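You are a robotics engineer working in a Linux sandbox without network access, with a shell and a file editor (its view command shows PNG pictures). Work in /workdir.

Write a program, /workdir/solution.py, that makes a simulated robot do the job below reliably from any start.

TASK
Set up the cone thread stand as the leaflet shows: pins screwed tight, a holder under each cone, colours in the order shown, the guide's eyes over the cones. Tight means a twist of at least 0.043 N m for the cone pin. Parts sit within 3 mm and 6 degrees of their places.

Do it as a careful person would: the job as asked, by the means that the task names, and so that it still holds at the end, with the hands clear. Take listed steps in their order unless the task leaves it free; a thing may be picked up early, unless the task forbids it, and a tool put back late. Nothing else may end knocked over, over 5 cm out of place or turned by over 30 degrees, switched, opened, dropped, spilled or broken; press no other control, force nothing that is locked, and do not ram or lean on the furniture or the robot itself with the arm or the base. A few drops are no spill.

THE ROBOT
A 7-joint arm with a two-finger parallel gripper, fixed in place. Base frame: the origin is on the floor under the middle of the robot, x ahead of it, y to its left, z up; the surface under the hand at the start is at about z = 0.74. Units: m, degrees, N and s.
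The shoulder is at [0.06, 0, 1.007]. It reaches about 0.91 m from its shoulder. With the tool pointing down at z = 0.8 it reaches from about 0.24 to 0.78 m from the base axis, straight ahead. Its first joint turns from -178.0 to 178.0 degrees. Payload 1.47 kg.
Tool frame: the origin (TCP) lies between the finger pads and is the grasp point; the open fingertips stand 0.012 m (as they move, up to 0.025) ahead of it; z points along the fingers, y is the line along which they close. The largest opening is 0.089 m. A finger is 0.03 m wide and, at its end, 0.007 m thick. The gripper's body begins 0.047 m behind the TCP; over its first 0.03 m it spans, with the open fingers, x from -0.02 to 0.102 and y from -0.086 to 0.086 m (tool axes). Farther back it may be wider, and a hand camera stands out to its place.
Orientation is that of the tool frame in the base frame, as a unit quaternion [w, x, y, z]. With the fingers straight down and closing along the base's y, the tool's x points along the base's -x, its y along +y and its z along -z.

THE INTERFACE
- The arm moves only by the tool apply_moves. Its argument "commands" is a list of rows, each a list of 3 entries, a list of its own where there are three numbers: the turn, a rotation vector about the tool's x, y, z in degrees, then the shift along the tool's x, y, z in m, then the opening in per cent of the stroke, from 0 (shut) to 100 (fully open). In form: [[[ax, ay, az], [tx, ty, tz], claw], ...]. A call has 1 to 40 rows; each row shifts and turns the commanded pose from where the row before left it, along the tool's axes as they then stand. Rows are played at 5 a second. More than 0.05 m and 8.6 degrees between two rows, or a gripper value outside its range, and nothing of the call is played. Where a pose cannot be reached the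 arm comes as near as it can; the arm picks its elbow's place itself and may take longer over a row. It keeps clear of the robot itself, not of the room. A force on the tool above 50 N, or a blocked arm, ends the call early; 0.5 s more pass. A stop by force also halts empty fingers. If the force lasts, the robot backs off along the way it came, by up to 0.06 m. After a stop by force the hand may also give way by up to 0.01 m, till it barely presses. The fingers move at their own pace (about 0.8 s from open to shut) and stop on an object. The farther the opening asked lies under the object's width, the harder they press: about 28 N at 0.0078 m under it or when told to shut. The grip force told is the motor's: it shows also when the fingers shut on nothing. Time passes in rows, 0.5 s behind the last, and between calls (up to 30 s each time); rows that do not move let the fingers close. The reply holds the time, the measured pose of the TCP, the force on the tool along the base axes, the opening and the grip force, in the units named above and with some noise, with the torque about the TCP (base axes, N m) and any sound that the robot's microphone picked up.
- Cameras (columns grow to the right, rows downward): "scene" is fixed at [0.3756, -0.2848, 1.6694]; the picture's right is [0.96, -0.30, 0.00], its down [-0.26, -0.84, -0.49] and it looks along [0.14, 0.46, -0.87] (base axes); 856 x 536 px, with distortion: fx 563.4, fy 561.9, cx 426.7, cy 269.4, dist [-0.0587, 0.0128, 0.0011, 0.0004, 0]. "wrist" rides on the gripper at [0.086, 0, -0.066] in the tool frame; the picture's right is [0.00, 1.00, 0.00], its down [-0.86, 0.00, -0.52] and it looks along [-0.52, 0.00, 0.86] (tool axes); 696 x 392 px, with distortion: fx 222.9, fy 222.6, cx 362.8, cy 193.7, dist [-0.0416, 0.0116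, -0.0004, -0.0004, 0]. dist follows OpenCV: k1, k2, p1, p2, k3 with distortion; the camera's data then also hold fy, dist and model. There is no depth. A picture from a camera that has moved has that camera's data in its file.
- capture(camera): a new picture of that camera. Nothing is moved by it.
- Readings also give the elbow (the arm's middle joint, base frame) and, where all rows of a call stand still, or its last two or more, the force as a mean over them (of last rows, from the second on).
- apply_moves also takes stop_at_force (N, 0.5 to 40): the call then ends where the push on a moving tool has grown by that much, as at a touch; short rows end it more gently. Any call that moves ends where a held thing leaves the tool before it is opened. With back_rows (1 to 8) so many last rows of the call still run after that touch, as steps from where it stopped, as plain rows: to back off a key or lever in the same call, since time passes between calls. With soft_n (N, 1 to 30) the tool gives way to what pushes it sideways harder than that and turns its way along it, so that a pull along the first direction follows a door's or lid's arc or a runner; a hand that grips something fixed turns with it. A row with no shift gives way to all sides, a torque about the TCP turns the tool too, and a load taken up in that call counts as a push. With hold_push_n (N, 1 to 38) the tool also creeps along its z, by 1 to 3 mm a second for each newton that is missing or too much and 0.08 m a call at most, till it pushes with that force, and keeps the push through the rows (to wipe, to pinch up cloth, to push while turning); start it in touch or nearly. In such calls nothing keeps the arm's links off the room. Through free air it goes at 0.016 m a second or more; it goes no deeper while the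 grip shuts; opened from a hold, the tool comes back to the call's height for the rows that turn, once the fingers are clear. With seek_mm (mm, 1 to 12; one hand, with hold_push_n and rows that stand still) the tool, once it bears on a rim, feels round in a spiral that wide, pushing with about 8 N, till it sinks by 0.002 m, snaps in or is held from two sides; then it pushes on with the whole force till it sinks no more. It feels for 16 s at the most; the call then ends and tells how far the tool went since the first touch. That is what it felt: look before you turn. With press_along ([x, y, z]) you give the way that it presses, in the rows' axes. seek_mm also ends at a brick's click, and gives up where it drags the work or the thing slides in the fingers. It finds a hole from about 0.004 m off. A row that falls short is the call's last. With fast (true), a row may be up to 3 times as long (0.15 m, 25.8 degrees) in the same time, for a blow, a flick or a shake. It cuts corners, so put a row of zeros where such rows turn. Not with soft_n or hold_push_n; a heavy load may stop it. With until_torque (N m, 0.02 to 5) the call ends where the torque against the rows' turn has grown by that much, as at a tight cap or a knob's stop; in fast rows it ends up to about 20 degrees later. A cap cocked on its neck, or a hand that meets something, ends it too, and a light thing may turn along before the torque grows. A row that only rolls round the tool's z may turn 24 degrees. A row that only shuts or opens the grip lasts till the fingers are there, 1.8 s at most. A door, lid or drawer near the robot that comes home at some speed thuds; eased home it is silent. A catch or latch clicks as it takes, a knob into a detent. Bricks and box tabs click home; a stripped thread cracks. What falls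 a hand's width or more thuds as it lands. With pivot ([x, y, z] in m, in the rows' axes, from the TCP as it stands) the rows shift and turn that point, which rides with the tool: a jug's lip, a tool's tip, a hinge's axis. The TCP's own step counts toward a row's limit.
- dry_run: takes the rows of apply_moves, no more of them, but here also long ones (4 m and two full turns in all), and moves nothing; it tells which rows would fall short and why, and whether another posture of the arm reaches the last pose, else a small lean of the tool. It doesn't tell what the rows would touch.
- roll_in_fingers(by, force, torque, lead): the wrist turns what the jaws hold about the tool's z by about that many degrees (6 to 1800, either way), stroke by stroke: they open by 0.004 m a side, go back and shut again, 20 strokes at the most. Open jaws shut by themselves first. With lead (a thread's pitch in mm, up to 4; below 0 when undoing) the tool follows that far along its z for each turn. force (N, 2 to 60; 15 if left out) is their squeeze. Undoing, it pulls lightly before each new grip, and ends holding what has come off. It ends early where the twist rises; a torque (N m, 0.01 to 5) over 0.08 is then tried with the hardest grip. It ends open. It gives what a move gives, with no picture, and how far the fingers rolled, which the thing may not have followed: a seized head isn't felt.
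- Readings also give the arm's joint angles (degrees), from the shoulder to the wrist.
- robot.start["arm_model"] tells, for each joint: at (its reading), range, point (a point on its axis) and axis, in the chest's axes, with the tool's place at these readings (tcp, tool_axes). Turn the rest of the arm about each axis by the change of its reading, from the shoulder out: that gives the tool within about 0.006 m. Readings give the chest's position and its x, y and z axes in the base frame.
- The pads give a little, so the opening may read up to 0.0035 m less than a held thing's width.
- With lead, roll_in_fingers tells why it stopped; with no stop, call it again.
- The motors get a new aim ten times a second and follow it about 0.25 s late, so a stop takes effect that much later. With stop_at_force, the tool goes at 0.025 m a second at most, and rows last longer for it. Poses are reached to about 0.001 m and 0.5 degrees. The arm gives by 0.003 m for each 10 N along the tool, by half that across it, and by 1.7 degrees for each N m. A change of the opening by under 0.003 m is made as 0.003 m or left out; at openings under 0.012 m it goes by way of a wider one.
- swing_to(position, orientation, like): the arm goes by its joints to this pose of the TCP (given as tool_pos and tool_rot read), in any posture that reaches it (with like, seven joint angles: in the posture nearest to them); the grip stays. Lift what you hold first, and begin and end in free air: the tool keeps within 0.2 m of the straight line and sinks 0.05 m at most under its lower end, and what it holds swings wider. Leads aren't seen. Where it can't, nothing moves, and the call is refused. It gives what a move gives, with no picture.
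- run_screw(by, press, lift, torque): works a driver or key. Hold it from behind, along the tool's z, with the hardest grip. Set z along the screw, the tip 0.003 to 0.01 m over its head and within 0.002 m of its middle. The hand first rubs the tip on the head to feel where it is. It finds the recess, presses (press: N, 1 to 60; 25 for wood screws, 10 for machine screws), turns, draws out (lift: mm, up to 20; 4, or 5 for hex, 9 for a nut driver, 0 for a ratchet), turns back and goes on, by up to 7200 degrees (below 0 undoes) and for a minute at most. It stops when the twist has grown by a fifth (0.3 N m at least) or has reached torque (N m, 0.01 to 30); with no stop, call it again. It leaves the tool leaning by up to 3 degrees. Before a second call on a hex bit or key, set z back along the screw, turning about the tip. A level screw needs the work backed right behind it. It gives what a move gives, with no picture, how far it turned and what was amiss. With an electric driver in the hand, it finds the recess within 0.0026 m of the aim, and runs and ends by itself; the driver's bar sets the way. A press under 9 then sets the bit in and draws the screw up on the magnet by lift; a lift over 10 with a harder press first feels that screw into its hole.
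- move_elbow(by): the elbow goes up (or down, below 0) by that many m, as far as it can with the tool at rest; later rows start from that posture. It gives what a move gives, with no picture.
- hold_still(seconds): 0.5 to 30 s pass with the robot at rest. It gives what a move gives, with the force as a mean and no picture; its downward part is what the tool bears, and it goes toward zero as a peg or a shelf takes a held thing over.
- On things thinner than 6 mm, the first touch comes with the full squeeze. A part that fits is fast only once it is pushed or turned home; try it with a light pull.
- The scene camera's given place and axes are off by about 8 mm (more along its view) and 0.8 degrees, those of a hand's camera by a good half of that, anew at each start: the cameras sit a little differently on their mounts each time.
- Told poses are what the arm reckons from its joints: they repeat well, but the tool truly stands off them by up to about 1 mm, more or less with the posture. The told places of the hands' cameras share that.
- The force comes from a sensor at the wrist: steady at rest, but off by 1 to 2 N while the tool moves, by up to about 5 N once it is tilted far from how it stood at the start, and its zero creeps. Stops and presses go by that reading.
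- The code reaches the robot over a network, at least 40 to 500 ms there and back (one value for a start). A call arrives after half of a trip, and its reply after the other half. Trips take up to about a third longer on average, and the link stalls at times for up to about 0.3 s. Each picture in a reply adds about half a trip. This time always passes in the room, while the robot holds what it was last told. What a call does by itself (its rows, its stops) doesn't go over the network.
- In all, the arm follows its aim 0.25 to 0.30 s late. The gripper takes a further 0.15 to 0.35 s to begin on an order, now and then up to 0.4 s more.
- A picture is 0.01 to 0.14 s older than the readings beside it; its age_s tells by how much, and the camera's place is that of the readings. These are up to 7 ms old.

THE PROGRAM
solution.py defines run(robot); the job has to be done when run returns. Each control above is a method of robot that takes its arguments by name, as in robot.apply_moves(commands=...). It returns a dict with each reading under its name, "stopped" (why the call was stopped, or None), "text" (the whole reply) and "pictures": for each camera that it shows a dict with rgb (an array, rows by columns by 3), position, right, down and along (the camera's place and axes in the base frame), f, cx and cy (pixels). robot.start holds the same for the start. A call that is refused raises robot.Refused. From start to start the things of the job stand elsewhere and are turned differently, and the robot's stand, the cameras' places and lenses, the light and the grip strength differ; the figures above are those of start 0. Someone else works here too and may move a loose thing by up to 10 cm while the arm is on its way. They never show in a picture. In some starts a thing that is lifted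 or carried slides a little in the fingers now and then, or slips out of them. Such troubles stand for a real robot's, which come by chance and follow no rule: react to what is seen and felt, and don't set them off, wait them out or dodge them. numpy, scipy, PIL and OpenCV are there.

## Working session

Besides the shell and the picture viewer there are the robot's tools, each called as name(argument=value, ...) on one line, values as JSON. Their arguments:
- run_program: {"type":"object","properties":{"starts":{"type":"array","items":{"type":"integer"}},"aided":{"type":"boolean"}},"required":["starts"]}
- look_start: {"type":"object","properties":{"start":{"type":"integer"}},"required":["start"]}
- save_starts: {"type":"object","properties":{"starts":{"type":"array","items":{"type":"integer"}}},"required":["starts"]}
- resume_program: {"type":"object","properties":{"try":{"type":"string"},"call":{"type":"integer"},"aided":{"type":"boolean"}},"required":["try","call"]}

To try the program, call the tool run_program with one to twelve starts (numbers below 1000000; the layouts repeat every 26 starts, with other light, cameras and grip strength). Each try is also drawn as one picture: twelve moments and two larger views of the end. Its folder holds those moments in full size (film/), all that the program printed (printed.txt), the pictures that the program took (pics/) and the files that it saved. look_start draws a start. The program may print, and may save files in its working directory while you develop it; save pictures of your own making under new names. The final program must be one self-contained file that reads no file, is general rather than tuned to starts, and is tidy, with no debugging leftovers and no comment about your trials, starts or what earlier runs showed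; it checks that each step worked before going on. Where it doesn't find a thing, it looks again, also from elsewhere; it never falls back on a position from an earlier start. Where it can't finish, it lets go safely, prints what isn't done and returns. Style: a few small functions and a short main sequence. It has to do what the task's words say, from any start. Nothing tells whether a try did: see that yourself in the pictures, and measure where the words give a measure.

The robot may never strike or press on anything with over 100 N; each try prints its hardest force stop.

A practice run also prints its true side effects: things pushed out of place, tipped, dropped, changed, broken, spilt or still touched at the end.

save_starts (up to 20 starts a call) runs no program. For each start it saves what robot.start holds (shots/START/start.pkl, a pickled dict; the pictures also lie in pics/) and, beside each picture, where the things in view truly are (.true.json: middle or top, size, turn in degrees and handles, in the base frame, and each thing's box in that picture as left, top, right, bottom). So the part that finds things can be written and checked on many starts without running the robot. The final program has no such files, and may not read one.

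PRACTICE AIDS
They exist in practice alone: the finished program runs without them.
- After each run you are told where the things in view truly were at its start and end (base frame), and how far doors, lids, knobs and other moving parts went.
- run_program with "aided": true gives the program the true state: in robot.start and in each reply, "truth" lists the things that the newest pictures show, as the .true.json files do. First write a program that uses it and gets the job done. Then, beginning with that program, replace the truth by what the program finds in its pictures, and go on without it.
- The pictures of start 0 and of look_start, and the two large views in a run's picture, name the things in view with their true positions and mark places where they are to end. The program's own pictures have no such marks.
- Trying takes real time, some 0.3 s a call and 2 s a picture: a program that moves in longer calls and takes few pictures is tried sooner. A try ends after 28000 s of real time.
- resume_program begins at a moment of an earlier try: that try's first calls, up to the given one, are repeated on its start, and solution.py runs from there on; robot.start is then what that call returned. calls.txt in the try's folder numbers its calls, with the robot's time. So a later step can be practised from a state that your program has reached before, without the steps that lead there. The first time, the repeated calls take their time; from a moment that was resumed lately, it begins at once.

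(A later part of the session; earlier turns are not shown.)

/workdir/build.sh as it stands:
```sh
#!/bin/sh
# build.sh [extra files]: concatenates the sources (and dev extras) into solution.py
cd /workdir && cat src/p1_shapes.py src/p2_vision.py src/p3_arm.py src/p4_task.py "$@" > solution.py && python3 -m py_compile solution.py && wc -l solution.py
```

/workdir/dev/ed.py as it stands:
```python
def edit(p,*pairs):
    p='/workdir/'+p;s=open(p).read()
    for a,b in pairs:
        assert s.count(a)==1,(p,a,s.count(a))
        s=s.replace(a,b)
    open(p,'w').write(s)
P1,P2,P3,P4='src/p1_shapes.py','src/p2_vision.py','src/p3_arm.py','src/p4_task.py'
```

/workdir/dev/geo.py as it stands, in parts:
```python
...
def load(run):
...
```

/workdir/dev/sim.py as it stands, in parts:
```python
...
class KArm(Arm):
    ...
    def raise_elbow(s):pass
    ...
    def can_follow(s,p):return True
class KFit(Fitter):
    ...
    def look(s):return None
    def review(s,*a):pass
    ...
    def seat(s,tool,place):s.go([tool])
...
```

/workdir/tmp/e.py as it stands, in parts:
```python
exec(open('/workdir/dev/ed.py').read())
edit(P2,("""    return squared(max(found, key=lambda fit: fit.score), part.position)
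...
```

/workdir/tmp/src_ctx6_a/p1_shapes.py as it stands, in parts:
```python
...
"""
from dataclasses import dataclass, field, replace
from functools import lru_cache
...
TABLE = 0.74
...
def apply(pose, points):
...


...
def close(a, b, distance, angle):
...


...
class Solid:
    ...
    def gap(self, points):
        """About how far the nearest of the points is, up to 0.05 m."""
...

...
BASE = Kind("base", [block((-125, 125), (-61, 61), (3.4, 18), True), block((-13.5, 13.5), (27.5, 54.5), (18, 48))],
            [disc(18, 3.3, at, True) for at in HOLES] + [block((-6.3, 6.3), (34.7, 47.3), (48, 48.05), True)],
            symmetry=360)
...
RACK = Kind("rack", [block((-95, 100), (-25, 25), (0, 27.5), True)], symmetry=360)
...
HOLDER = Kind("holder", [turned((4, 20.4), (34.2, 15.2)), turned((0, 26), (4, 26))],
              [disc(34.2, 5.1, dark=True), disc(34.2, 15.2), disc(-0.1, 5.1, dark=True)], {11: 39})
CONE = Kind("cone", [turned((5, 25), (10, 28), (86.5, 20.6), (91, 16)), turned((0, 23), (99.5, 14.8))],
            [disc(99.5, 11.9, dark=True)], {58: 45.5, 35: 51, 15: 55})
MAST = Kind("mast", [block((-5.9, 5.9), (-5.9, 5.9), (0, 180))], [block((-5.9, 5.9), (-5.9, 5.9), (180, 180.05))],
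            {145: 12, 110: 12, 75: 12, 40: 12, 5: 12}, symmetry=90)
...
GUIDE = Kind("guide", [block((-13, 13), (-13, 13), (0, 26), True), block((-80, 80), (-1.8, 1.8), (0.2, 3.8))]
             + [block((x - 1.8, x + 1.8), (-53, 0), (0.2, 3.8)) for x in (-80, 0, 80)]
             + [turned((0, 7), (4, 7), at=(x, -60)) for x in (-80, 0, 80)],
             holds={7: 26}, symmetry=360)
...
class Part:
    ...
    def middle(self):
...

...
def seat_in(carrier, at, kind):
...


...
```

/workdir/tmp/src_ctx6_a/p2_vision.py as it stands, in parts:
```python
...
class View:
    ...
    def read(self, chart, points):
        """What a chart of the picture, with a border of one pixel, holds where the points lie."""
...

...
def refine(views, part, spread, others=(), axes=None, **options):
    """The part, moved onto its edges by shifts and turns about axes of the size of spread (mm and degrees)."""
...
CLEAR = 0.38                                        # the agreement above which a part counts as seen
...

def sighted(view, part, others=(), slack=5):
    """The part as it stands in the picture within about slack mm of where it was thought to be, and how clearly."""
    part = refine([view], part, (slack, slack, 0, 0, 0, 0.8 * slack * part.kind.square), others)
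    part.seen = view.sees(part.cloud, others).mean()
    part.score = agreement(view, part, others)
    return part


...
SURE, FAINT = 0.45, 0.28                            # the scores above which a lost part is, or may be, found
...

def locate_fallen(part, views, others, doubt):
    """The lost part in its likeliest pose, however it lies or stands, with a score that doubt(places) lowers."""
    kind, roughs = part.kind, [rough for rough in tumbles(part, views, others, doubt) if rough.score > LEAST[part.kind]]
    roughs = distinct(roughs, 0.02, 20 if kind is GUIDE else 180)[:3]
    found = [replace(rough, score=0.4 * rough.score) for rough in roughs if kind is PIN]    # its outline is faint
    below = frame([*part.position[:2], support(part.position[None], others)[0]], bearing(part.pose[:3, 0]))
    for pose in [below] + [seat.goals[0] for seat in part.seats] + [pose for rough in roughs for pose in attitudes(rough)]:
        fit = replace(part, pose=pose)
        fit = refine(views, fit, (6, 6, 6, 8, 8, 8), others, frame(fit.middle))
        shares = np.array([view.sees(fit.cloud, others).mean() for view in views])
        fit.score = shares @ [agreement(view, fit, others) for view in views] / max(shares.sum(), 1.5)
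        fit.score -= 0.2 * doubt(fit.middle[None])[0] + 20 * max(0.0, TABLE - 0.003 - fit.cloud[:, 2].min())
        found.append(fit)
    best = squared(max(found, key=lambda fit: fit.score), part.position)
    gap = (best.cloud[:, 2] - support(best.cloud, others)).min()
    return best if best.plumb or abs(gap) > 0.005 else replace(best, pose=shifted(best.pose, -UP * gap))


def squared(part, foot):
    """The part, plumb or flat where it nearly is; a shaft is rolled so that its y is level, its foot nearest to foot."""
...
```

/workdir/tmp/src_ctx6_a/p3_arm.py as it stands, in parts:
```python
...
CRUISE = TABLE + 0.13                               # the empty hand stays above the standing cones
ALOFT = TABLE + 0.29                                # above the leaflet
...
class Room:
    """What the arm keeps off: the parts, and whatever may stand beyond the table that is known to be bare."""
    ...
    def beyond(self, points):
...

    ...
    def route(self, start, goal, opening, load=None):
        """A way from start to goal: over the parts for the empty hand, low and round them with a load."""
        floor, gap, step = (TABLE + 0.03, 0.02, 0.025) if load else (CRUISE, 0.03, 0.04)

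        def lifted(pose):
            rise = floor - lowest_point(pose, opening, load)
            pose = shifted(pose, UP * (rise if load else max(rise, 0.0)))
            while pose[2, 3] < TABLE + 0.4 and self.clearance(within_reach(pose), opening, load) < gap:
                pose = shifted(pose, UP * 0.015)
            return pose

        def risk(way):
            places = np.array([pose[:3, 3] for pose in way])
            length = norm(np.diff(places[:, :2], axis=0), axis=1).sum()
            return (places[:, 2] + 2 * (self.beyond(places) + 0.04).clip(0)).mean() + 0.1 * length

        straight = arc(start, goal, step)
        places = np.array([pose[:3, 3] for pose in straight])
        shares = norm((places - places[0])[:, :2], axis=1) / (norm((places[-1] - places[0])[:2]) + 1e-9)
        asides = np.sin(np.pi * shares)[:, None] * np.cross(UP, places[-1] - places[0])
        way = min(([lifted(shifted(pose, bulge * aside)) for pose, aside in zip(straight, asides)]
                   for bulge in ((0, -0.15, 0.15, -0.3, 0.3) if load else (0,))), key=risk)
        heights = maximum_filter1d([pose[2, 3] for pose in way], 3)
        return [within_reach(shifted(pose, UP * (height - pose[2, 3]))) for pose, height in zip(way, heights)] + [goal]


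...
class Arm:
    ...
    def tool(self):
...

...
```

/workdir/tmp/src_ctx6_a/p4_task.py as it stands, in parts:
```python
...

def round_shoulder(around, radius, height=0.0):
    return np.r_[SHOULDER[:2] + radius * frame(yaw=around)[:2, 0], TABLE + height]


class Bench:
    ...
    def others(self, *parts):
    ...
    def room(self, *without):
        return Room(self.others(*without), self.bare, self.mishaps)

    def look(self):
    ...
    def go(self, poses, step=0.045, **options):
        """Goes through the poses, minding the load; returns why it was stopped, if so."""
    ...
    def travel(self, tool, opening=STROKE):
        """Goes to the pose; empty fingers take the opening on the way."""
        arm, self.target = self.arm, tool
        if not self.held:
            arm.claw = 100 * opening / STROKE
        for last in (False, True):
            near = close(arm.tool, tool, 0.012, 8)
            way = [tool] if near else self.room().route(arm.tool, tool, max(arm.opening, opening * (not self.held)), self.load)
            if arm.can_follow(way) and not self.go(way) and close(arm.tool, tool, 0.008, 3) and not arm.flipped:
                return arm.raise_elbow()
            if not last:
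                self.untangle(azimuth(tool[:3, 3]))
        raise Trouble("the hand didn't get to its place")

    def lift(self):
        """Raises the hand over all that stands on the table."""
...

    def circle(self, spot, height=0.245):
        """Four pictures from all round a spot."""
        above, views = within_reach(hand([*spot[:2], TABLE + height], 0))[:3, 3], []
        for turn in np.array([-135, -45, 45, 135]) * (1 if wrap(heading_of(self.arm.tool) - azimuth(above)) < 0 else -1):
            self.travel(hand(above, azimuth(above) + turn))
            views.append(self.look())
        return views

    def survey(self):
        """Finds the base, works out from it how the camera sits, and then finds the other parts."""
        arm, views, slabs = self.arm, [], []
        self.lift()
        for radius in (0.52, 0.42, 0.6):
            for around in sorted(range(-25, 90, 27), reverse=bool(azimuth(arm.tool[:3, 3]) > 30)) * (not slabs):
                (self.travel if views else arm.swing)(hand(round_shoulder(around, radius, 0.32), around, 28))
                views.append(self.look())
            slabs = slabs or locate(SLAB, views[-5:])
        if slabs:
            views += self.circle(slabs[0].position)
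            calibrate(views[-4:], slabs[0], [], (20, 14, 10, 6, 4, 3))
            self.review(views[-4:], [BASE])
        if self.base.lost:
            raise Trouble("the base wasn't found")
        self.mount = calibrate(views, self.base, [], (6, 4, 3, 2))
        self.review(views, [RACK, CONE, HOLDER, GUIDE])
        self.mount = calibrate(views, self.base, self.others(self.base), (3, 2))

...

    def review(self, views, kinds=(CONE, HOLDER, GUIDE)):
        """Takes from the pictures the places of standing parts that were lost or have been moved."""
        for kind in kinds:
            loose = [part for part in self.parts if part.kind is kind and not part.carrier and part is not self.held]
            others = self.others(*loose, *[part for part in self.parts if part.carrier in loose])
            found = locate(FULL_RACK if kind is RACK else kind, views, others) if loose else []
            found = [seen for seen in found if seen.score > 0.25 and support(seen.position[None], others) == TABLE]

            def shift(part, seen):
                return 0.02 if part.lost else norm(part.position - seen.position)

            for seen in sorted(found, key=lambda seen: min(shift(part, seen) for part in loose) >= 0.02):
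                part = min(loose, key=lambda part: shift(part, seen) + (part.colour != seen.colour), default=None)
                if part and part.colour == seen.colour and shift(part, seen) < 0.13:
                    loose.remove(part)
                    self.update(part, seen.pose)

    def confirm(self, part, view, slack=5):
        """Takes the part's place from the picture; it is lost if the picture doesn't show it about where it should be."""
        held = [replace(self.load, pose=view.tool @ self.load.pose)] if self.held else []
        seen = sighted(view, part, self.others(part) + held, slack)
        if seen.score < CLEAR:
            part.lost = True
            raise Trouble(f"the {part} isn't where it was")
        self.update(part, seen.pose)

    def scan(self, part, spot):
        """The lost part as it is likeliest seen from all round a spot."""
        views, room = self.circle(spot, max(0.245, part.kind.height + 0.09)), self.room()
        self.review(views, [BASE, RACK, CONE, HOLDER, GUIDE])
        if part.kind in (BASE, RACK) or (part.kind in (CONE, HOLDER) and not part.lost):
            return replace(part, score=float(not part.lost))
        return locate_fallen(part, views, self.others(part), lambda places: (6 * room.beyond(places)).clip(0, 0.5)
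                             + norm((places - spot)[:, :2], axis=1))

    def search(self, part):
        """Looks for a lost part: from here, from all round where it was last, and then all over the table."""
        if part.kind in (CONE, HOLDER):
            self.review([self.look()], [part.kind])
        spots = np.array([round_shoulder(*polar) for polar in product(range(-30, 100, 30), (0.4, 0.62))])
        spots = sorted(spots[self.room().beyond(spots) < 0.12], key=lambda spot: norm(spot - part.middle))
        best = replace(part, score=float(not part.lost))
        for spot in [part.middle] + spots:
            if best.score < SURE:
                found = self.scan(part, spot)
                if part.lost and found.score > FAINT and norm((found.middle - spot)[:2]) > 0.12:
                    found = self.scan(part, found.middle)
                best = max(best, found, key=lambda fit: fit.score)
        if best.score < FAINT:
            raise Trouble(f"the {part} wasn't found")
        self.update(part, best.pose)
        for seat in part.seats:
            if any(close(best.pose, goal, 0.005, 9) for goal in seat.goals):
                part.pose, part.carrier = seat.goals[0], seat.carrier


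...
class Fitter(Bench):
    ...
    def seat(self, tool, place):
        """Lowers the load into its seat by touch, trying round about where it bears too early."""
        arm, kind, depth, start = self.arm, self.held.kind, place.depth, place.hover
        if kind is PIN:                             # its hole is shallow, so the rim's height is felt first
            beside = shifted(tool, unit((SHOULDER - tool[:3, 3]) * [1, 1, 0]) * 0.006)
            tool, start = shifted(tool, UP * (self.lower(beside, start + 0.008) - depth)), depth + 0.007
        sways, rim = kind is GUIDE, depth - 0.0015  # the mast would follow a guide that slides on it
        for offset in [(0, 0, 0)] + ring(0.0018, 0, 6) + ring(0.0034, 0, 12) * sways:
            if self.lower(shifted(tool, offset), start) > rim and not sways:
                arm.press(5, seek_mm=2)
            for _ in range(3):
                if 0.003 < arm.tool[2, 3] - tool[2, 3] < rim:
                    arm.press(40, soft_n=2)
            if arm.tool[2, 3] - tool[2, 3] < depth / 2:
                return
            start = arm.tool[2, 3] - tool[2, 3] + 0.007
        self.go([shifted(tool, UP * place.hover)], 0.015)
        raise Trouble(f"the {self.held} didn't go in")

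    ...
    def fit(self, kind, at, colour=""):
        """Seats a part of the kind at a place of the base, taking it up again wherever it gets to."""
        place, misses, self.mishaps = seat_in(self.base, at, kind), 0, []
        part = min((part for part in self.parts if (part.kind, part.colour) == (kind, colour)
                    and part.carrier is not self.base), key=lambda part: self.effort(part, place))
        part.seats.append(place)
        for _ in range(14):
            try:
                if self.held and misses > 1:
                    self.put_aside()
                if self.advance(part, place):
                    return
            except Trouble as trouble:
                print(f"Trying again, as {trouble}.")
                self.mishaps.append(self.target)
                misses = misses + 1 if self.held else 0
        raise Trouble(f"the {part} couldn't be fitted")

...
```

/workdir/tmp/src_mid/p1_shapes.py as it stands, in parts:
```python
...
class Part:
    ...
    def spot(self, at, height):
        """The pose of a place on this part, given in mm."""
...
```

View /workdir/tmp/v.png

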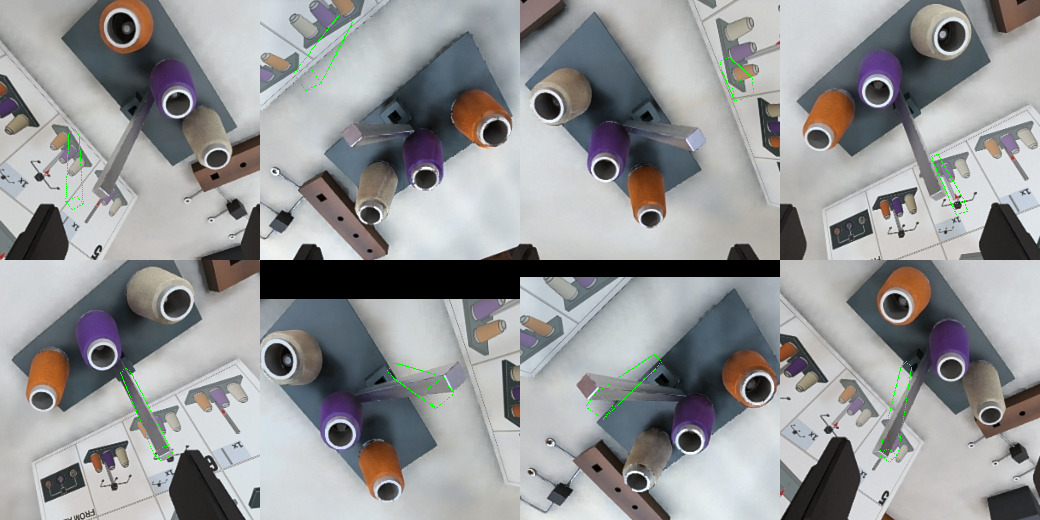

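```bash
cd /workdir && cat > tmp/e1.py <<'E'
exec(open('/workdir/dev/ed.py').read())
edit(P2,
('''def sighted(view, part, others=(), slack=5):
    """The part as it stands in the picture within about slack mm of where it was thought to be, and how clearly."""
    part = refine([view], part, (slack, slack, 0, 0, 0, 0.8 * slack * part.kind.square), others)
''','''def sighted(view, part, others=(), slack=5, **options):
    """The part as it stands in the picture within about slack mm of where it was thought to be, and how clearly."""
    part = refine([view], part, (slack, slack, 0, 0, 0, 0.8 * slack * part.kind.square), others, **options)
'''),
('''    best = squared(max(found, key=lambda fit: fit.score), part.position)
''','''    best = squared(max(found, key=lambda fit: fit.score - mistaken(fit, others)), part.position)
'''),
('''def locate_fallen(''','''def mistaken(fit, others):
    """Whether the fit lies inside a cone or inside another part of its kind."""
    return any(other.kind.solids[0].gap(apply(inv(other.pose), fit.middle[None])) < 0
               for other in others if other.kind in (CONE, fit.kind))


def locate_fallen('''))
edit(P3,
('''        floor, gap, step = (TABLE + 0.03, 0.02, 0.025) if load else (CRUISE, 0.03, 0.04)
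''','''        floor, gap, step = (TABLE + 0.03, 0.02, 0.025) if load else (CRUISE, 0.03, 0.04)
        if load and any(part.lost for part in self.parts):
            floor = ALOFT - 0.07
'''))
edit(P4,
('''        return Room(self.others(*without), self.bare, self.mishaps)
''','''        """What is in the arm's way; a base or a rack that is lost still counts where it was last."""
        parts = [part for part in self.parts if part not in without and (not part.lost or part.kind in (BASE, RACK))]
        return Room(parts, self.bare, self.mishaps)
'''),
('''            if arm.can_follow(way) and not self.go(way) and close(arm.tool, tool, 0.008, 3) and not arm.flipped:
                return arm.raise_elbow()
''','''            arrived = arm.can_follow(way) and not self.go(way, 0.03 if self.held else 0.045)
            if arrived and close(arm.tool, tool, 0.008, 3) and not arm.flipped:
                return arm.raise_elbow()
'''),
('''    def circle(self, spot, height=0.245):
        """Four pictures from all round a spot."""
''','''    def circle(self, spot, height=0.245):
        """Four pictures from all round a spot."""
        if self.held:
            height += self.load.kind.height
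'''),
('''        seen = sighted(view, part, self.others(part) + held, slack)
        if seen.score < CLEAR:
''','''        near, far = (sighted(view, part, self.others(part) + held, slack, reaches=reaches)
                     for reaches in ((3, 2, 2), (8, 5, 3, 2, 2)))
        seen = near if near.score > max(CLEAR, far.score - 0.05) else far
        if seen.score < CLEAR:
'''),
('''        return locate_fallen(part, views, self.others(part), lambda places: (6 * room.beyond(places)).clip(0, 0.5)
                             + norm((places - spot)[:, :2], axis=1))
''','''
        def doubt(places):
            return (6 * room.beyond(places)).clip(0, 0.5) + norm((places - spot)[:, :2], axis=1)

        found = locate_fallen(part, views, self.others(part), doubt)
        if found.score < SURE and part.kind in (CONE, HOLDER):      # these may roll far
            afar = locate_fallen(part, views, self.others(part), lambda places: 0.2 * doubt(places))
            found = afar if afar.score > SURE else found
        return found
'''),
('''        if part.kind in (CONE, HOLDER):
            self.review([self.look()], [part.kind])
''','''        if part.kind in (CONE, HOLDER):
            self.review([self.look()], [part.kind])
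        if part.kind in (BASE, RACK):
            self.lift()
'''),
('''            if any(close(best.pose, goal, 0.005, 9) for goal in seat.goals):
''','''            if best.score > CLEAR and any(close(best.pose, goal, 0.005, 9) for goal in seat.goals):
'''),
('''        sways, rim = kind is GUIDE, depth - 0.0015  # the mast would follow a guide that slides on it
''','''        sways, rim = kind in (MAST, GUIDE), depth - 0.0015      # the mast gives way to sliding, held or standing
'''),
('''            if arm.tool[2, 3] - tool[2, 3] < depth / 2:
''','''            if arm.tool[2, 3] - tool[2, 3] < max(depth / 2, depth - 0.01):
'''),
('''        place, misses, self.mishaps = seat_in(self.base, at, kind), 0, []
''','''        place, misses, troubles, self.mishaps = seat_in(self.base, at, kind), 0, Counter(), []
'''),
('''        for _ in range(14):
            try:
''','''        for _ in range(14):
            if max(troubles.values(), default=0) > 4:
                break
            try:
'''),
('''                print(f"Trying again, as {trouble}.")
''','''                print(f"Trying again, as {trouble}.")
                troubles[str(trouble)] += 1
'''))
edit(P1,('from dataclasses','from collections import Counter\nfrom dataclasses'))
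E
python3 tmp/e1.py; sed -n 1,60p dev/t2.py; cat dev/sim.py | head -60
```

```text
exec(open('/workdir/dev/lib.py').read())
np.set_printoptions(precision=0,suppress=True,linewidth=200)
ims=[];D=sorted(drops(),key=lambda k:k['kind'])
FIRST={}
for k in drops():FIRST.setdefault(k['name'].split('.')[0],k)
for i,k in enumerate(D):
    if sys.argv[1:] and k['kind'] not in sys.argv[1:] and k['name'] not in sys.argv[1:]:continue
    k['mount'],bp=pickle.load(open('tmp/mounts.pkl','rb'))[int(k['name'].split('.')[0])];V=views_of(k);c=np.array(k['truth'][0]['centre']);P=dropparts(k);kind=KINDS[k['kind']];t=time.time()
    B=ConvexHull(np.vstack([p.cloud for p in mkparts(FIRST[k['name'].split('.')[0]]['parts'])])[:,:2]).equations
    def doubt(pl):return ((pl[:,:2]@B[:,:2].T+B[:,2]).max(1)*6).clip(0,.5)+norm((pl-k['at'])[:,:2],axis=1)
    if k['name'].startswith('11.'):
        P[0].pose=bp
    f=f"tmp/fall_{k['name'].split('.')[0]}.pkl";old=pickle.load(open(f,'rb')) if os.path.exists(f) else {}
    P+=[Part(KINDS[n],p) for j,(n,p) in old.items() if j<int(k['name'].split('.')[1])]
    F=[p for p in (locate(kind,V,P) if kind.name in LOOKS else []) if p.colour==k['colour'] and p.score>.25 and all(norm(p.position-q.position)>.02 for q in P) and norm((p.position-k['at'])[:2])<.3]
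    how='standing' if F else 'fallen'
    F=F[:1] if F and kind is not GUIDE else [locate_fallen(F[0] if F else Part(kind,frame(k['at'],k['truth'][0]['yaw']+3),k['colour']),V,P,doubt)]
    def e(p):return (apply(p.pose,[0,-.0265*(kind is GUIDE),kind.height/2])-c)*1e3
    def d(p):return f"{p.score:.2f} {e(p)} {np.degrees(np.arccos(p.pose[2,2])):.0f} y{bearing(p.pose[:3,2]):.0f}"
    good=F and norm(e(F[0]))<7
    print('ok ' if good else 'BAD',k['name'],k['kind'],k['truth'][0]['tilt'],how,'|',d(F[0]),f'{time.time()-t:.0f}s',flush=True)
    if good:
        old=pickle.load(open(f,'rb')) if os.path.exists(f) else {};old[int(k['name'].split('.')[1])]=(k['kind'],F[0].pose);pickle.dump(old,open(f,'wb'))
    v=min(V,key=lambda v:norm(v.project(c)-[360,130]))
    im=np.ascontiguousarray(draw(v,F[:1],2,crop=(c,55)));cv2.putText(im,f"{k['name']} {k['kind']} {k['truth'][0]['tilt']}",(2,12),0,.45,(0,255,255));ims.append(im)
while len(ims)%6:ims.append(ims[0]*0)
cv2.imwrite(os.environ.get('OUT','tmp/a.png'),np.vstack([np.hstack(ims[i:i+6]) for i in range(0,len(ims),6)]))
# kinematic stand-in: plans and routes on true layouts
import sys;ARGS=sys.argv[1:];sys.argv=sys.argv[:1]
exec(open('/workdir/dev/t1.py').read().split("if __name__")[0])
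np.set_printoptions(precision=0,suppress=True,linewidth=200)
class KArm(Arm):
    def __init__(s,b):
        s.b,s.claw,s.pose,s.w,s.t=b,100.,hand(round_shoulder(30,.45,.3),30),.0887,0
    tool=property(lambda s:s.pose);opening=property(lambda s:s.w)
    def follow(s,poses,step=.045,**o):
        b=s.b;n=0
        for p in poses:
            n+=int(max(norm(p[:3,3]-s.pose[:3,3])/step,np.degrees(Rotation.from_matrix(s.pose[:3,:3].T@p[:3,:3]).magnitude())/8.4))+1
            if len(poses)>3:
                b.worst=min(b.worst,(b.room(b.held).clearance(p,s.w,b.load) if p is not poses[-1] else 1,b.what));b.reach=min(b.reach,(spare_reach(p),b.what))
                b.bend=min(b.bend,posture(p)[4])
                if b.load:b.high=max(b.high,apply(p,b.load.cloud)[:,2].min()-TABLE)
            s.pose=p
        s.t+=.2*n+1.2
        if not b.held:s.w=s.claw/100*STROKE
    def grip(s,o): s.claw=100*o/STROKE;s.w=o or s.b.grip.width;s.t+=1.5
    def raise_elbow(s):pass
    flipped=False
    def can_follow(s,p):return True
class KFit(Fitter):
    def __init__(s,T):
        super().__init__(FakeRobot);s.arm=KArm(s);T=list(T);s.worst=s.reach=(1,'');s.what='';s.high=0;s.notes=[];s.bend=99
        for p in s.parts:
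            if not p.carrier:
                t=next(t for t in T if t.kind is p.kind);T.remove(t);s.update(p,t.pose)
    def look(s):return None
    def review(s,*a):pass
    def confirm(s,*a):pass
    def check_load(s,v):pass
    def sits(s,p):return True
    def search(s,p):
        p.lost=False
        if p.pose[2,2]>.7:p.pose=frame([*p.position[:2],TABLE],bearing(p.pose[:3,0]))
    def pinch(s,p):s.pinched=p;s.arm.grip(0)
    def lower(s,tool,start):s.go([tool]);return 0
    def seat(s,tool,place):s.go([tool])
    def take(s,part,grip):
        super().take(part,grip);s.what=f'{part}';s.notes.append(f"{part.kind.name[0].upper()}{grip.tilt or ''}{'s' if grip.skew else ''}{'r%.0f'%roll_of(s.arm.tool) if abs(roll_of(s.arm.tool))>1 else ''}{'' if part.plumb else 'L%.0f'%(grip.level*1e3)}{'n' if grip.opening<grip.width+.02 else ''}:{grip.cost:.0f}")
    def set_down(s,place):
        s.high=0;super().set_down(place);s.notes[-1]+=f'/{s.high*100:.0f}'+('' if place.carrier else f'>table{tilt_of(s.arm.tool):.0f}')
    def screw(s,pin):
        g,span=best_stroke(pin,s.room(pin));s.reach_round(pin,g);s.notes[-1]+=f'~{span:.0f}'+(f't{g.tilt}' if g.tilt else '');s.let_go();pin.pose=shifted(pin.pose,-UP*THREAD)
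def layout(n):
    T=truth_of(f'x_start{n}');tb=pickle.load(open('/workdir/tmp/tables.pkl','rb'))
    if n in tb:T=mkparts(tb[n][1])
    return T
if __name__=='__main__':
  for n in map(int,ARGS):
    T=layout(n);t=time.time()
    try:f=KFit(T)
    except StopIteration:print(n,'incomplete',[p.kind.name for p in T]);continue
    try:
        for st in STEPS:f.fit(*st)
    except Trouble as e:f.notes.append(str(e))
    print(n,*f.notes,f'| gap {f.worst[0]*1e3:.0f} {f.worst[1]} reach {f.reach[0]*1e3:.0f} {f.reach[1]} bend {f.bend:.0f} cpu {time.time()-t:.0f}',flush=True)
```

```bash
cd /workdir && cat > tmp/e1.py <<'E'
exec(open('/workdir/dev/ed.py').read())
edit(P2,
('''    best = squared(max(found, key=lambda fit: fit.score - mistaken(fit, others)), part.position)
''','''    found = [replace(fit, score=fit.score - mistaken(fit, others)) for fit in found]
    best = squared(max(found, key=lambda fit: fit.score), part.position)
'''))
edit(P4,
('''        self.review(views, [BASE, RACK, CONE, HOLDER, GUIDE])
''','''        self.review(views, [part.kind] if part.kind in (BASE, RACK) else LOOSE)
'''),
('''    def review(self, views, kinds=(CONE, HOLDER, GUIDE)):''','''    def review(self, views, kinds=LOOSE):'''),
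('''        self.review(views, [RACK, CONE, HOLDER, GUIDE])
''','''        self.review(views, [RACK, *LOOSE])
'''),
('''def round_shoulder(''','''LOOSE = CONE, HOLDER, GUIDE                         # the parts that stand about on the table


def round_shoulder('''))
E
python3 tmp/e1.py; export OMP_NUM_THREADS=1; python3 dev/sim.py 0 11 14 2>&1 | cut -c1-250; ./build.sh dev/hook.py
```

```text
0 P:2/6~280 P:2/9~280 P15:3/15~280 H15:2/12 H:3/12 H:3/12 C:1/12 C:1/12 C:1/12 M15:2/8 G30:4/23 | gap 21 holder reach 36 mast bend 22 cpu 34
11 P:1/9~280 P:2/9~280 P15:3/15~150 H15:3/12 H:3/12 H:3/12 C:1/12 C:1/12 C:2/12 M:1/13 G:2/23 | gap 20 pin reach 45 purple cone bend 21 cpu 39
14 P:2/6~280 P:2/9~280 P15:4/12~280 H15:2/17 H:3/12 H:3/12 C:2/12 C:1/12 C:1/12 M:1/8 G:2/23 | gap 21 holder reach 28 cream cone bend 24 cpu 43
1574 solution.py
```

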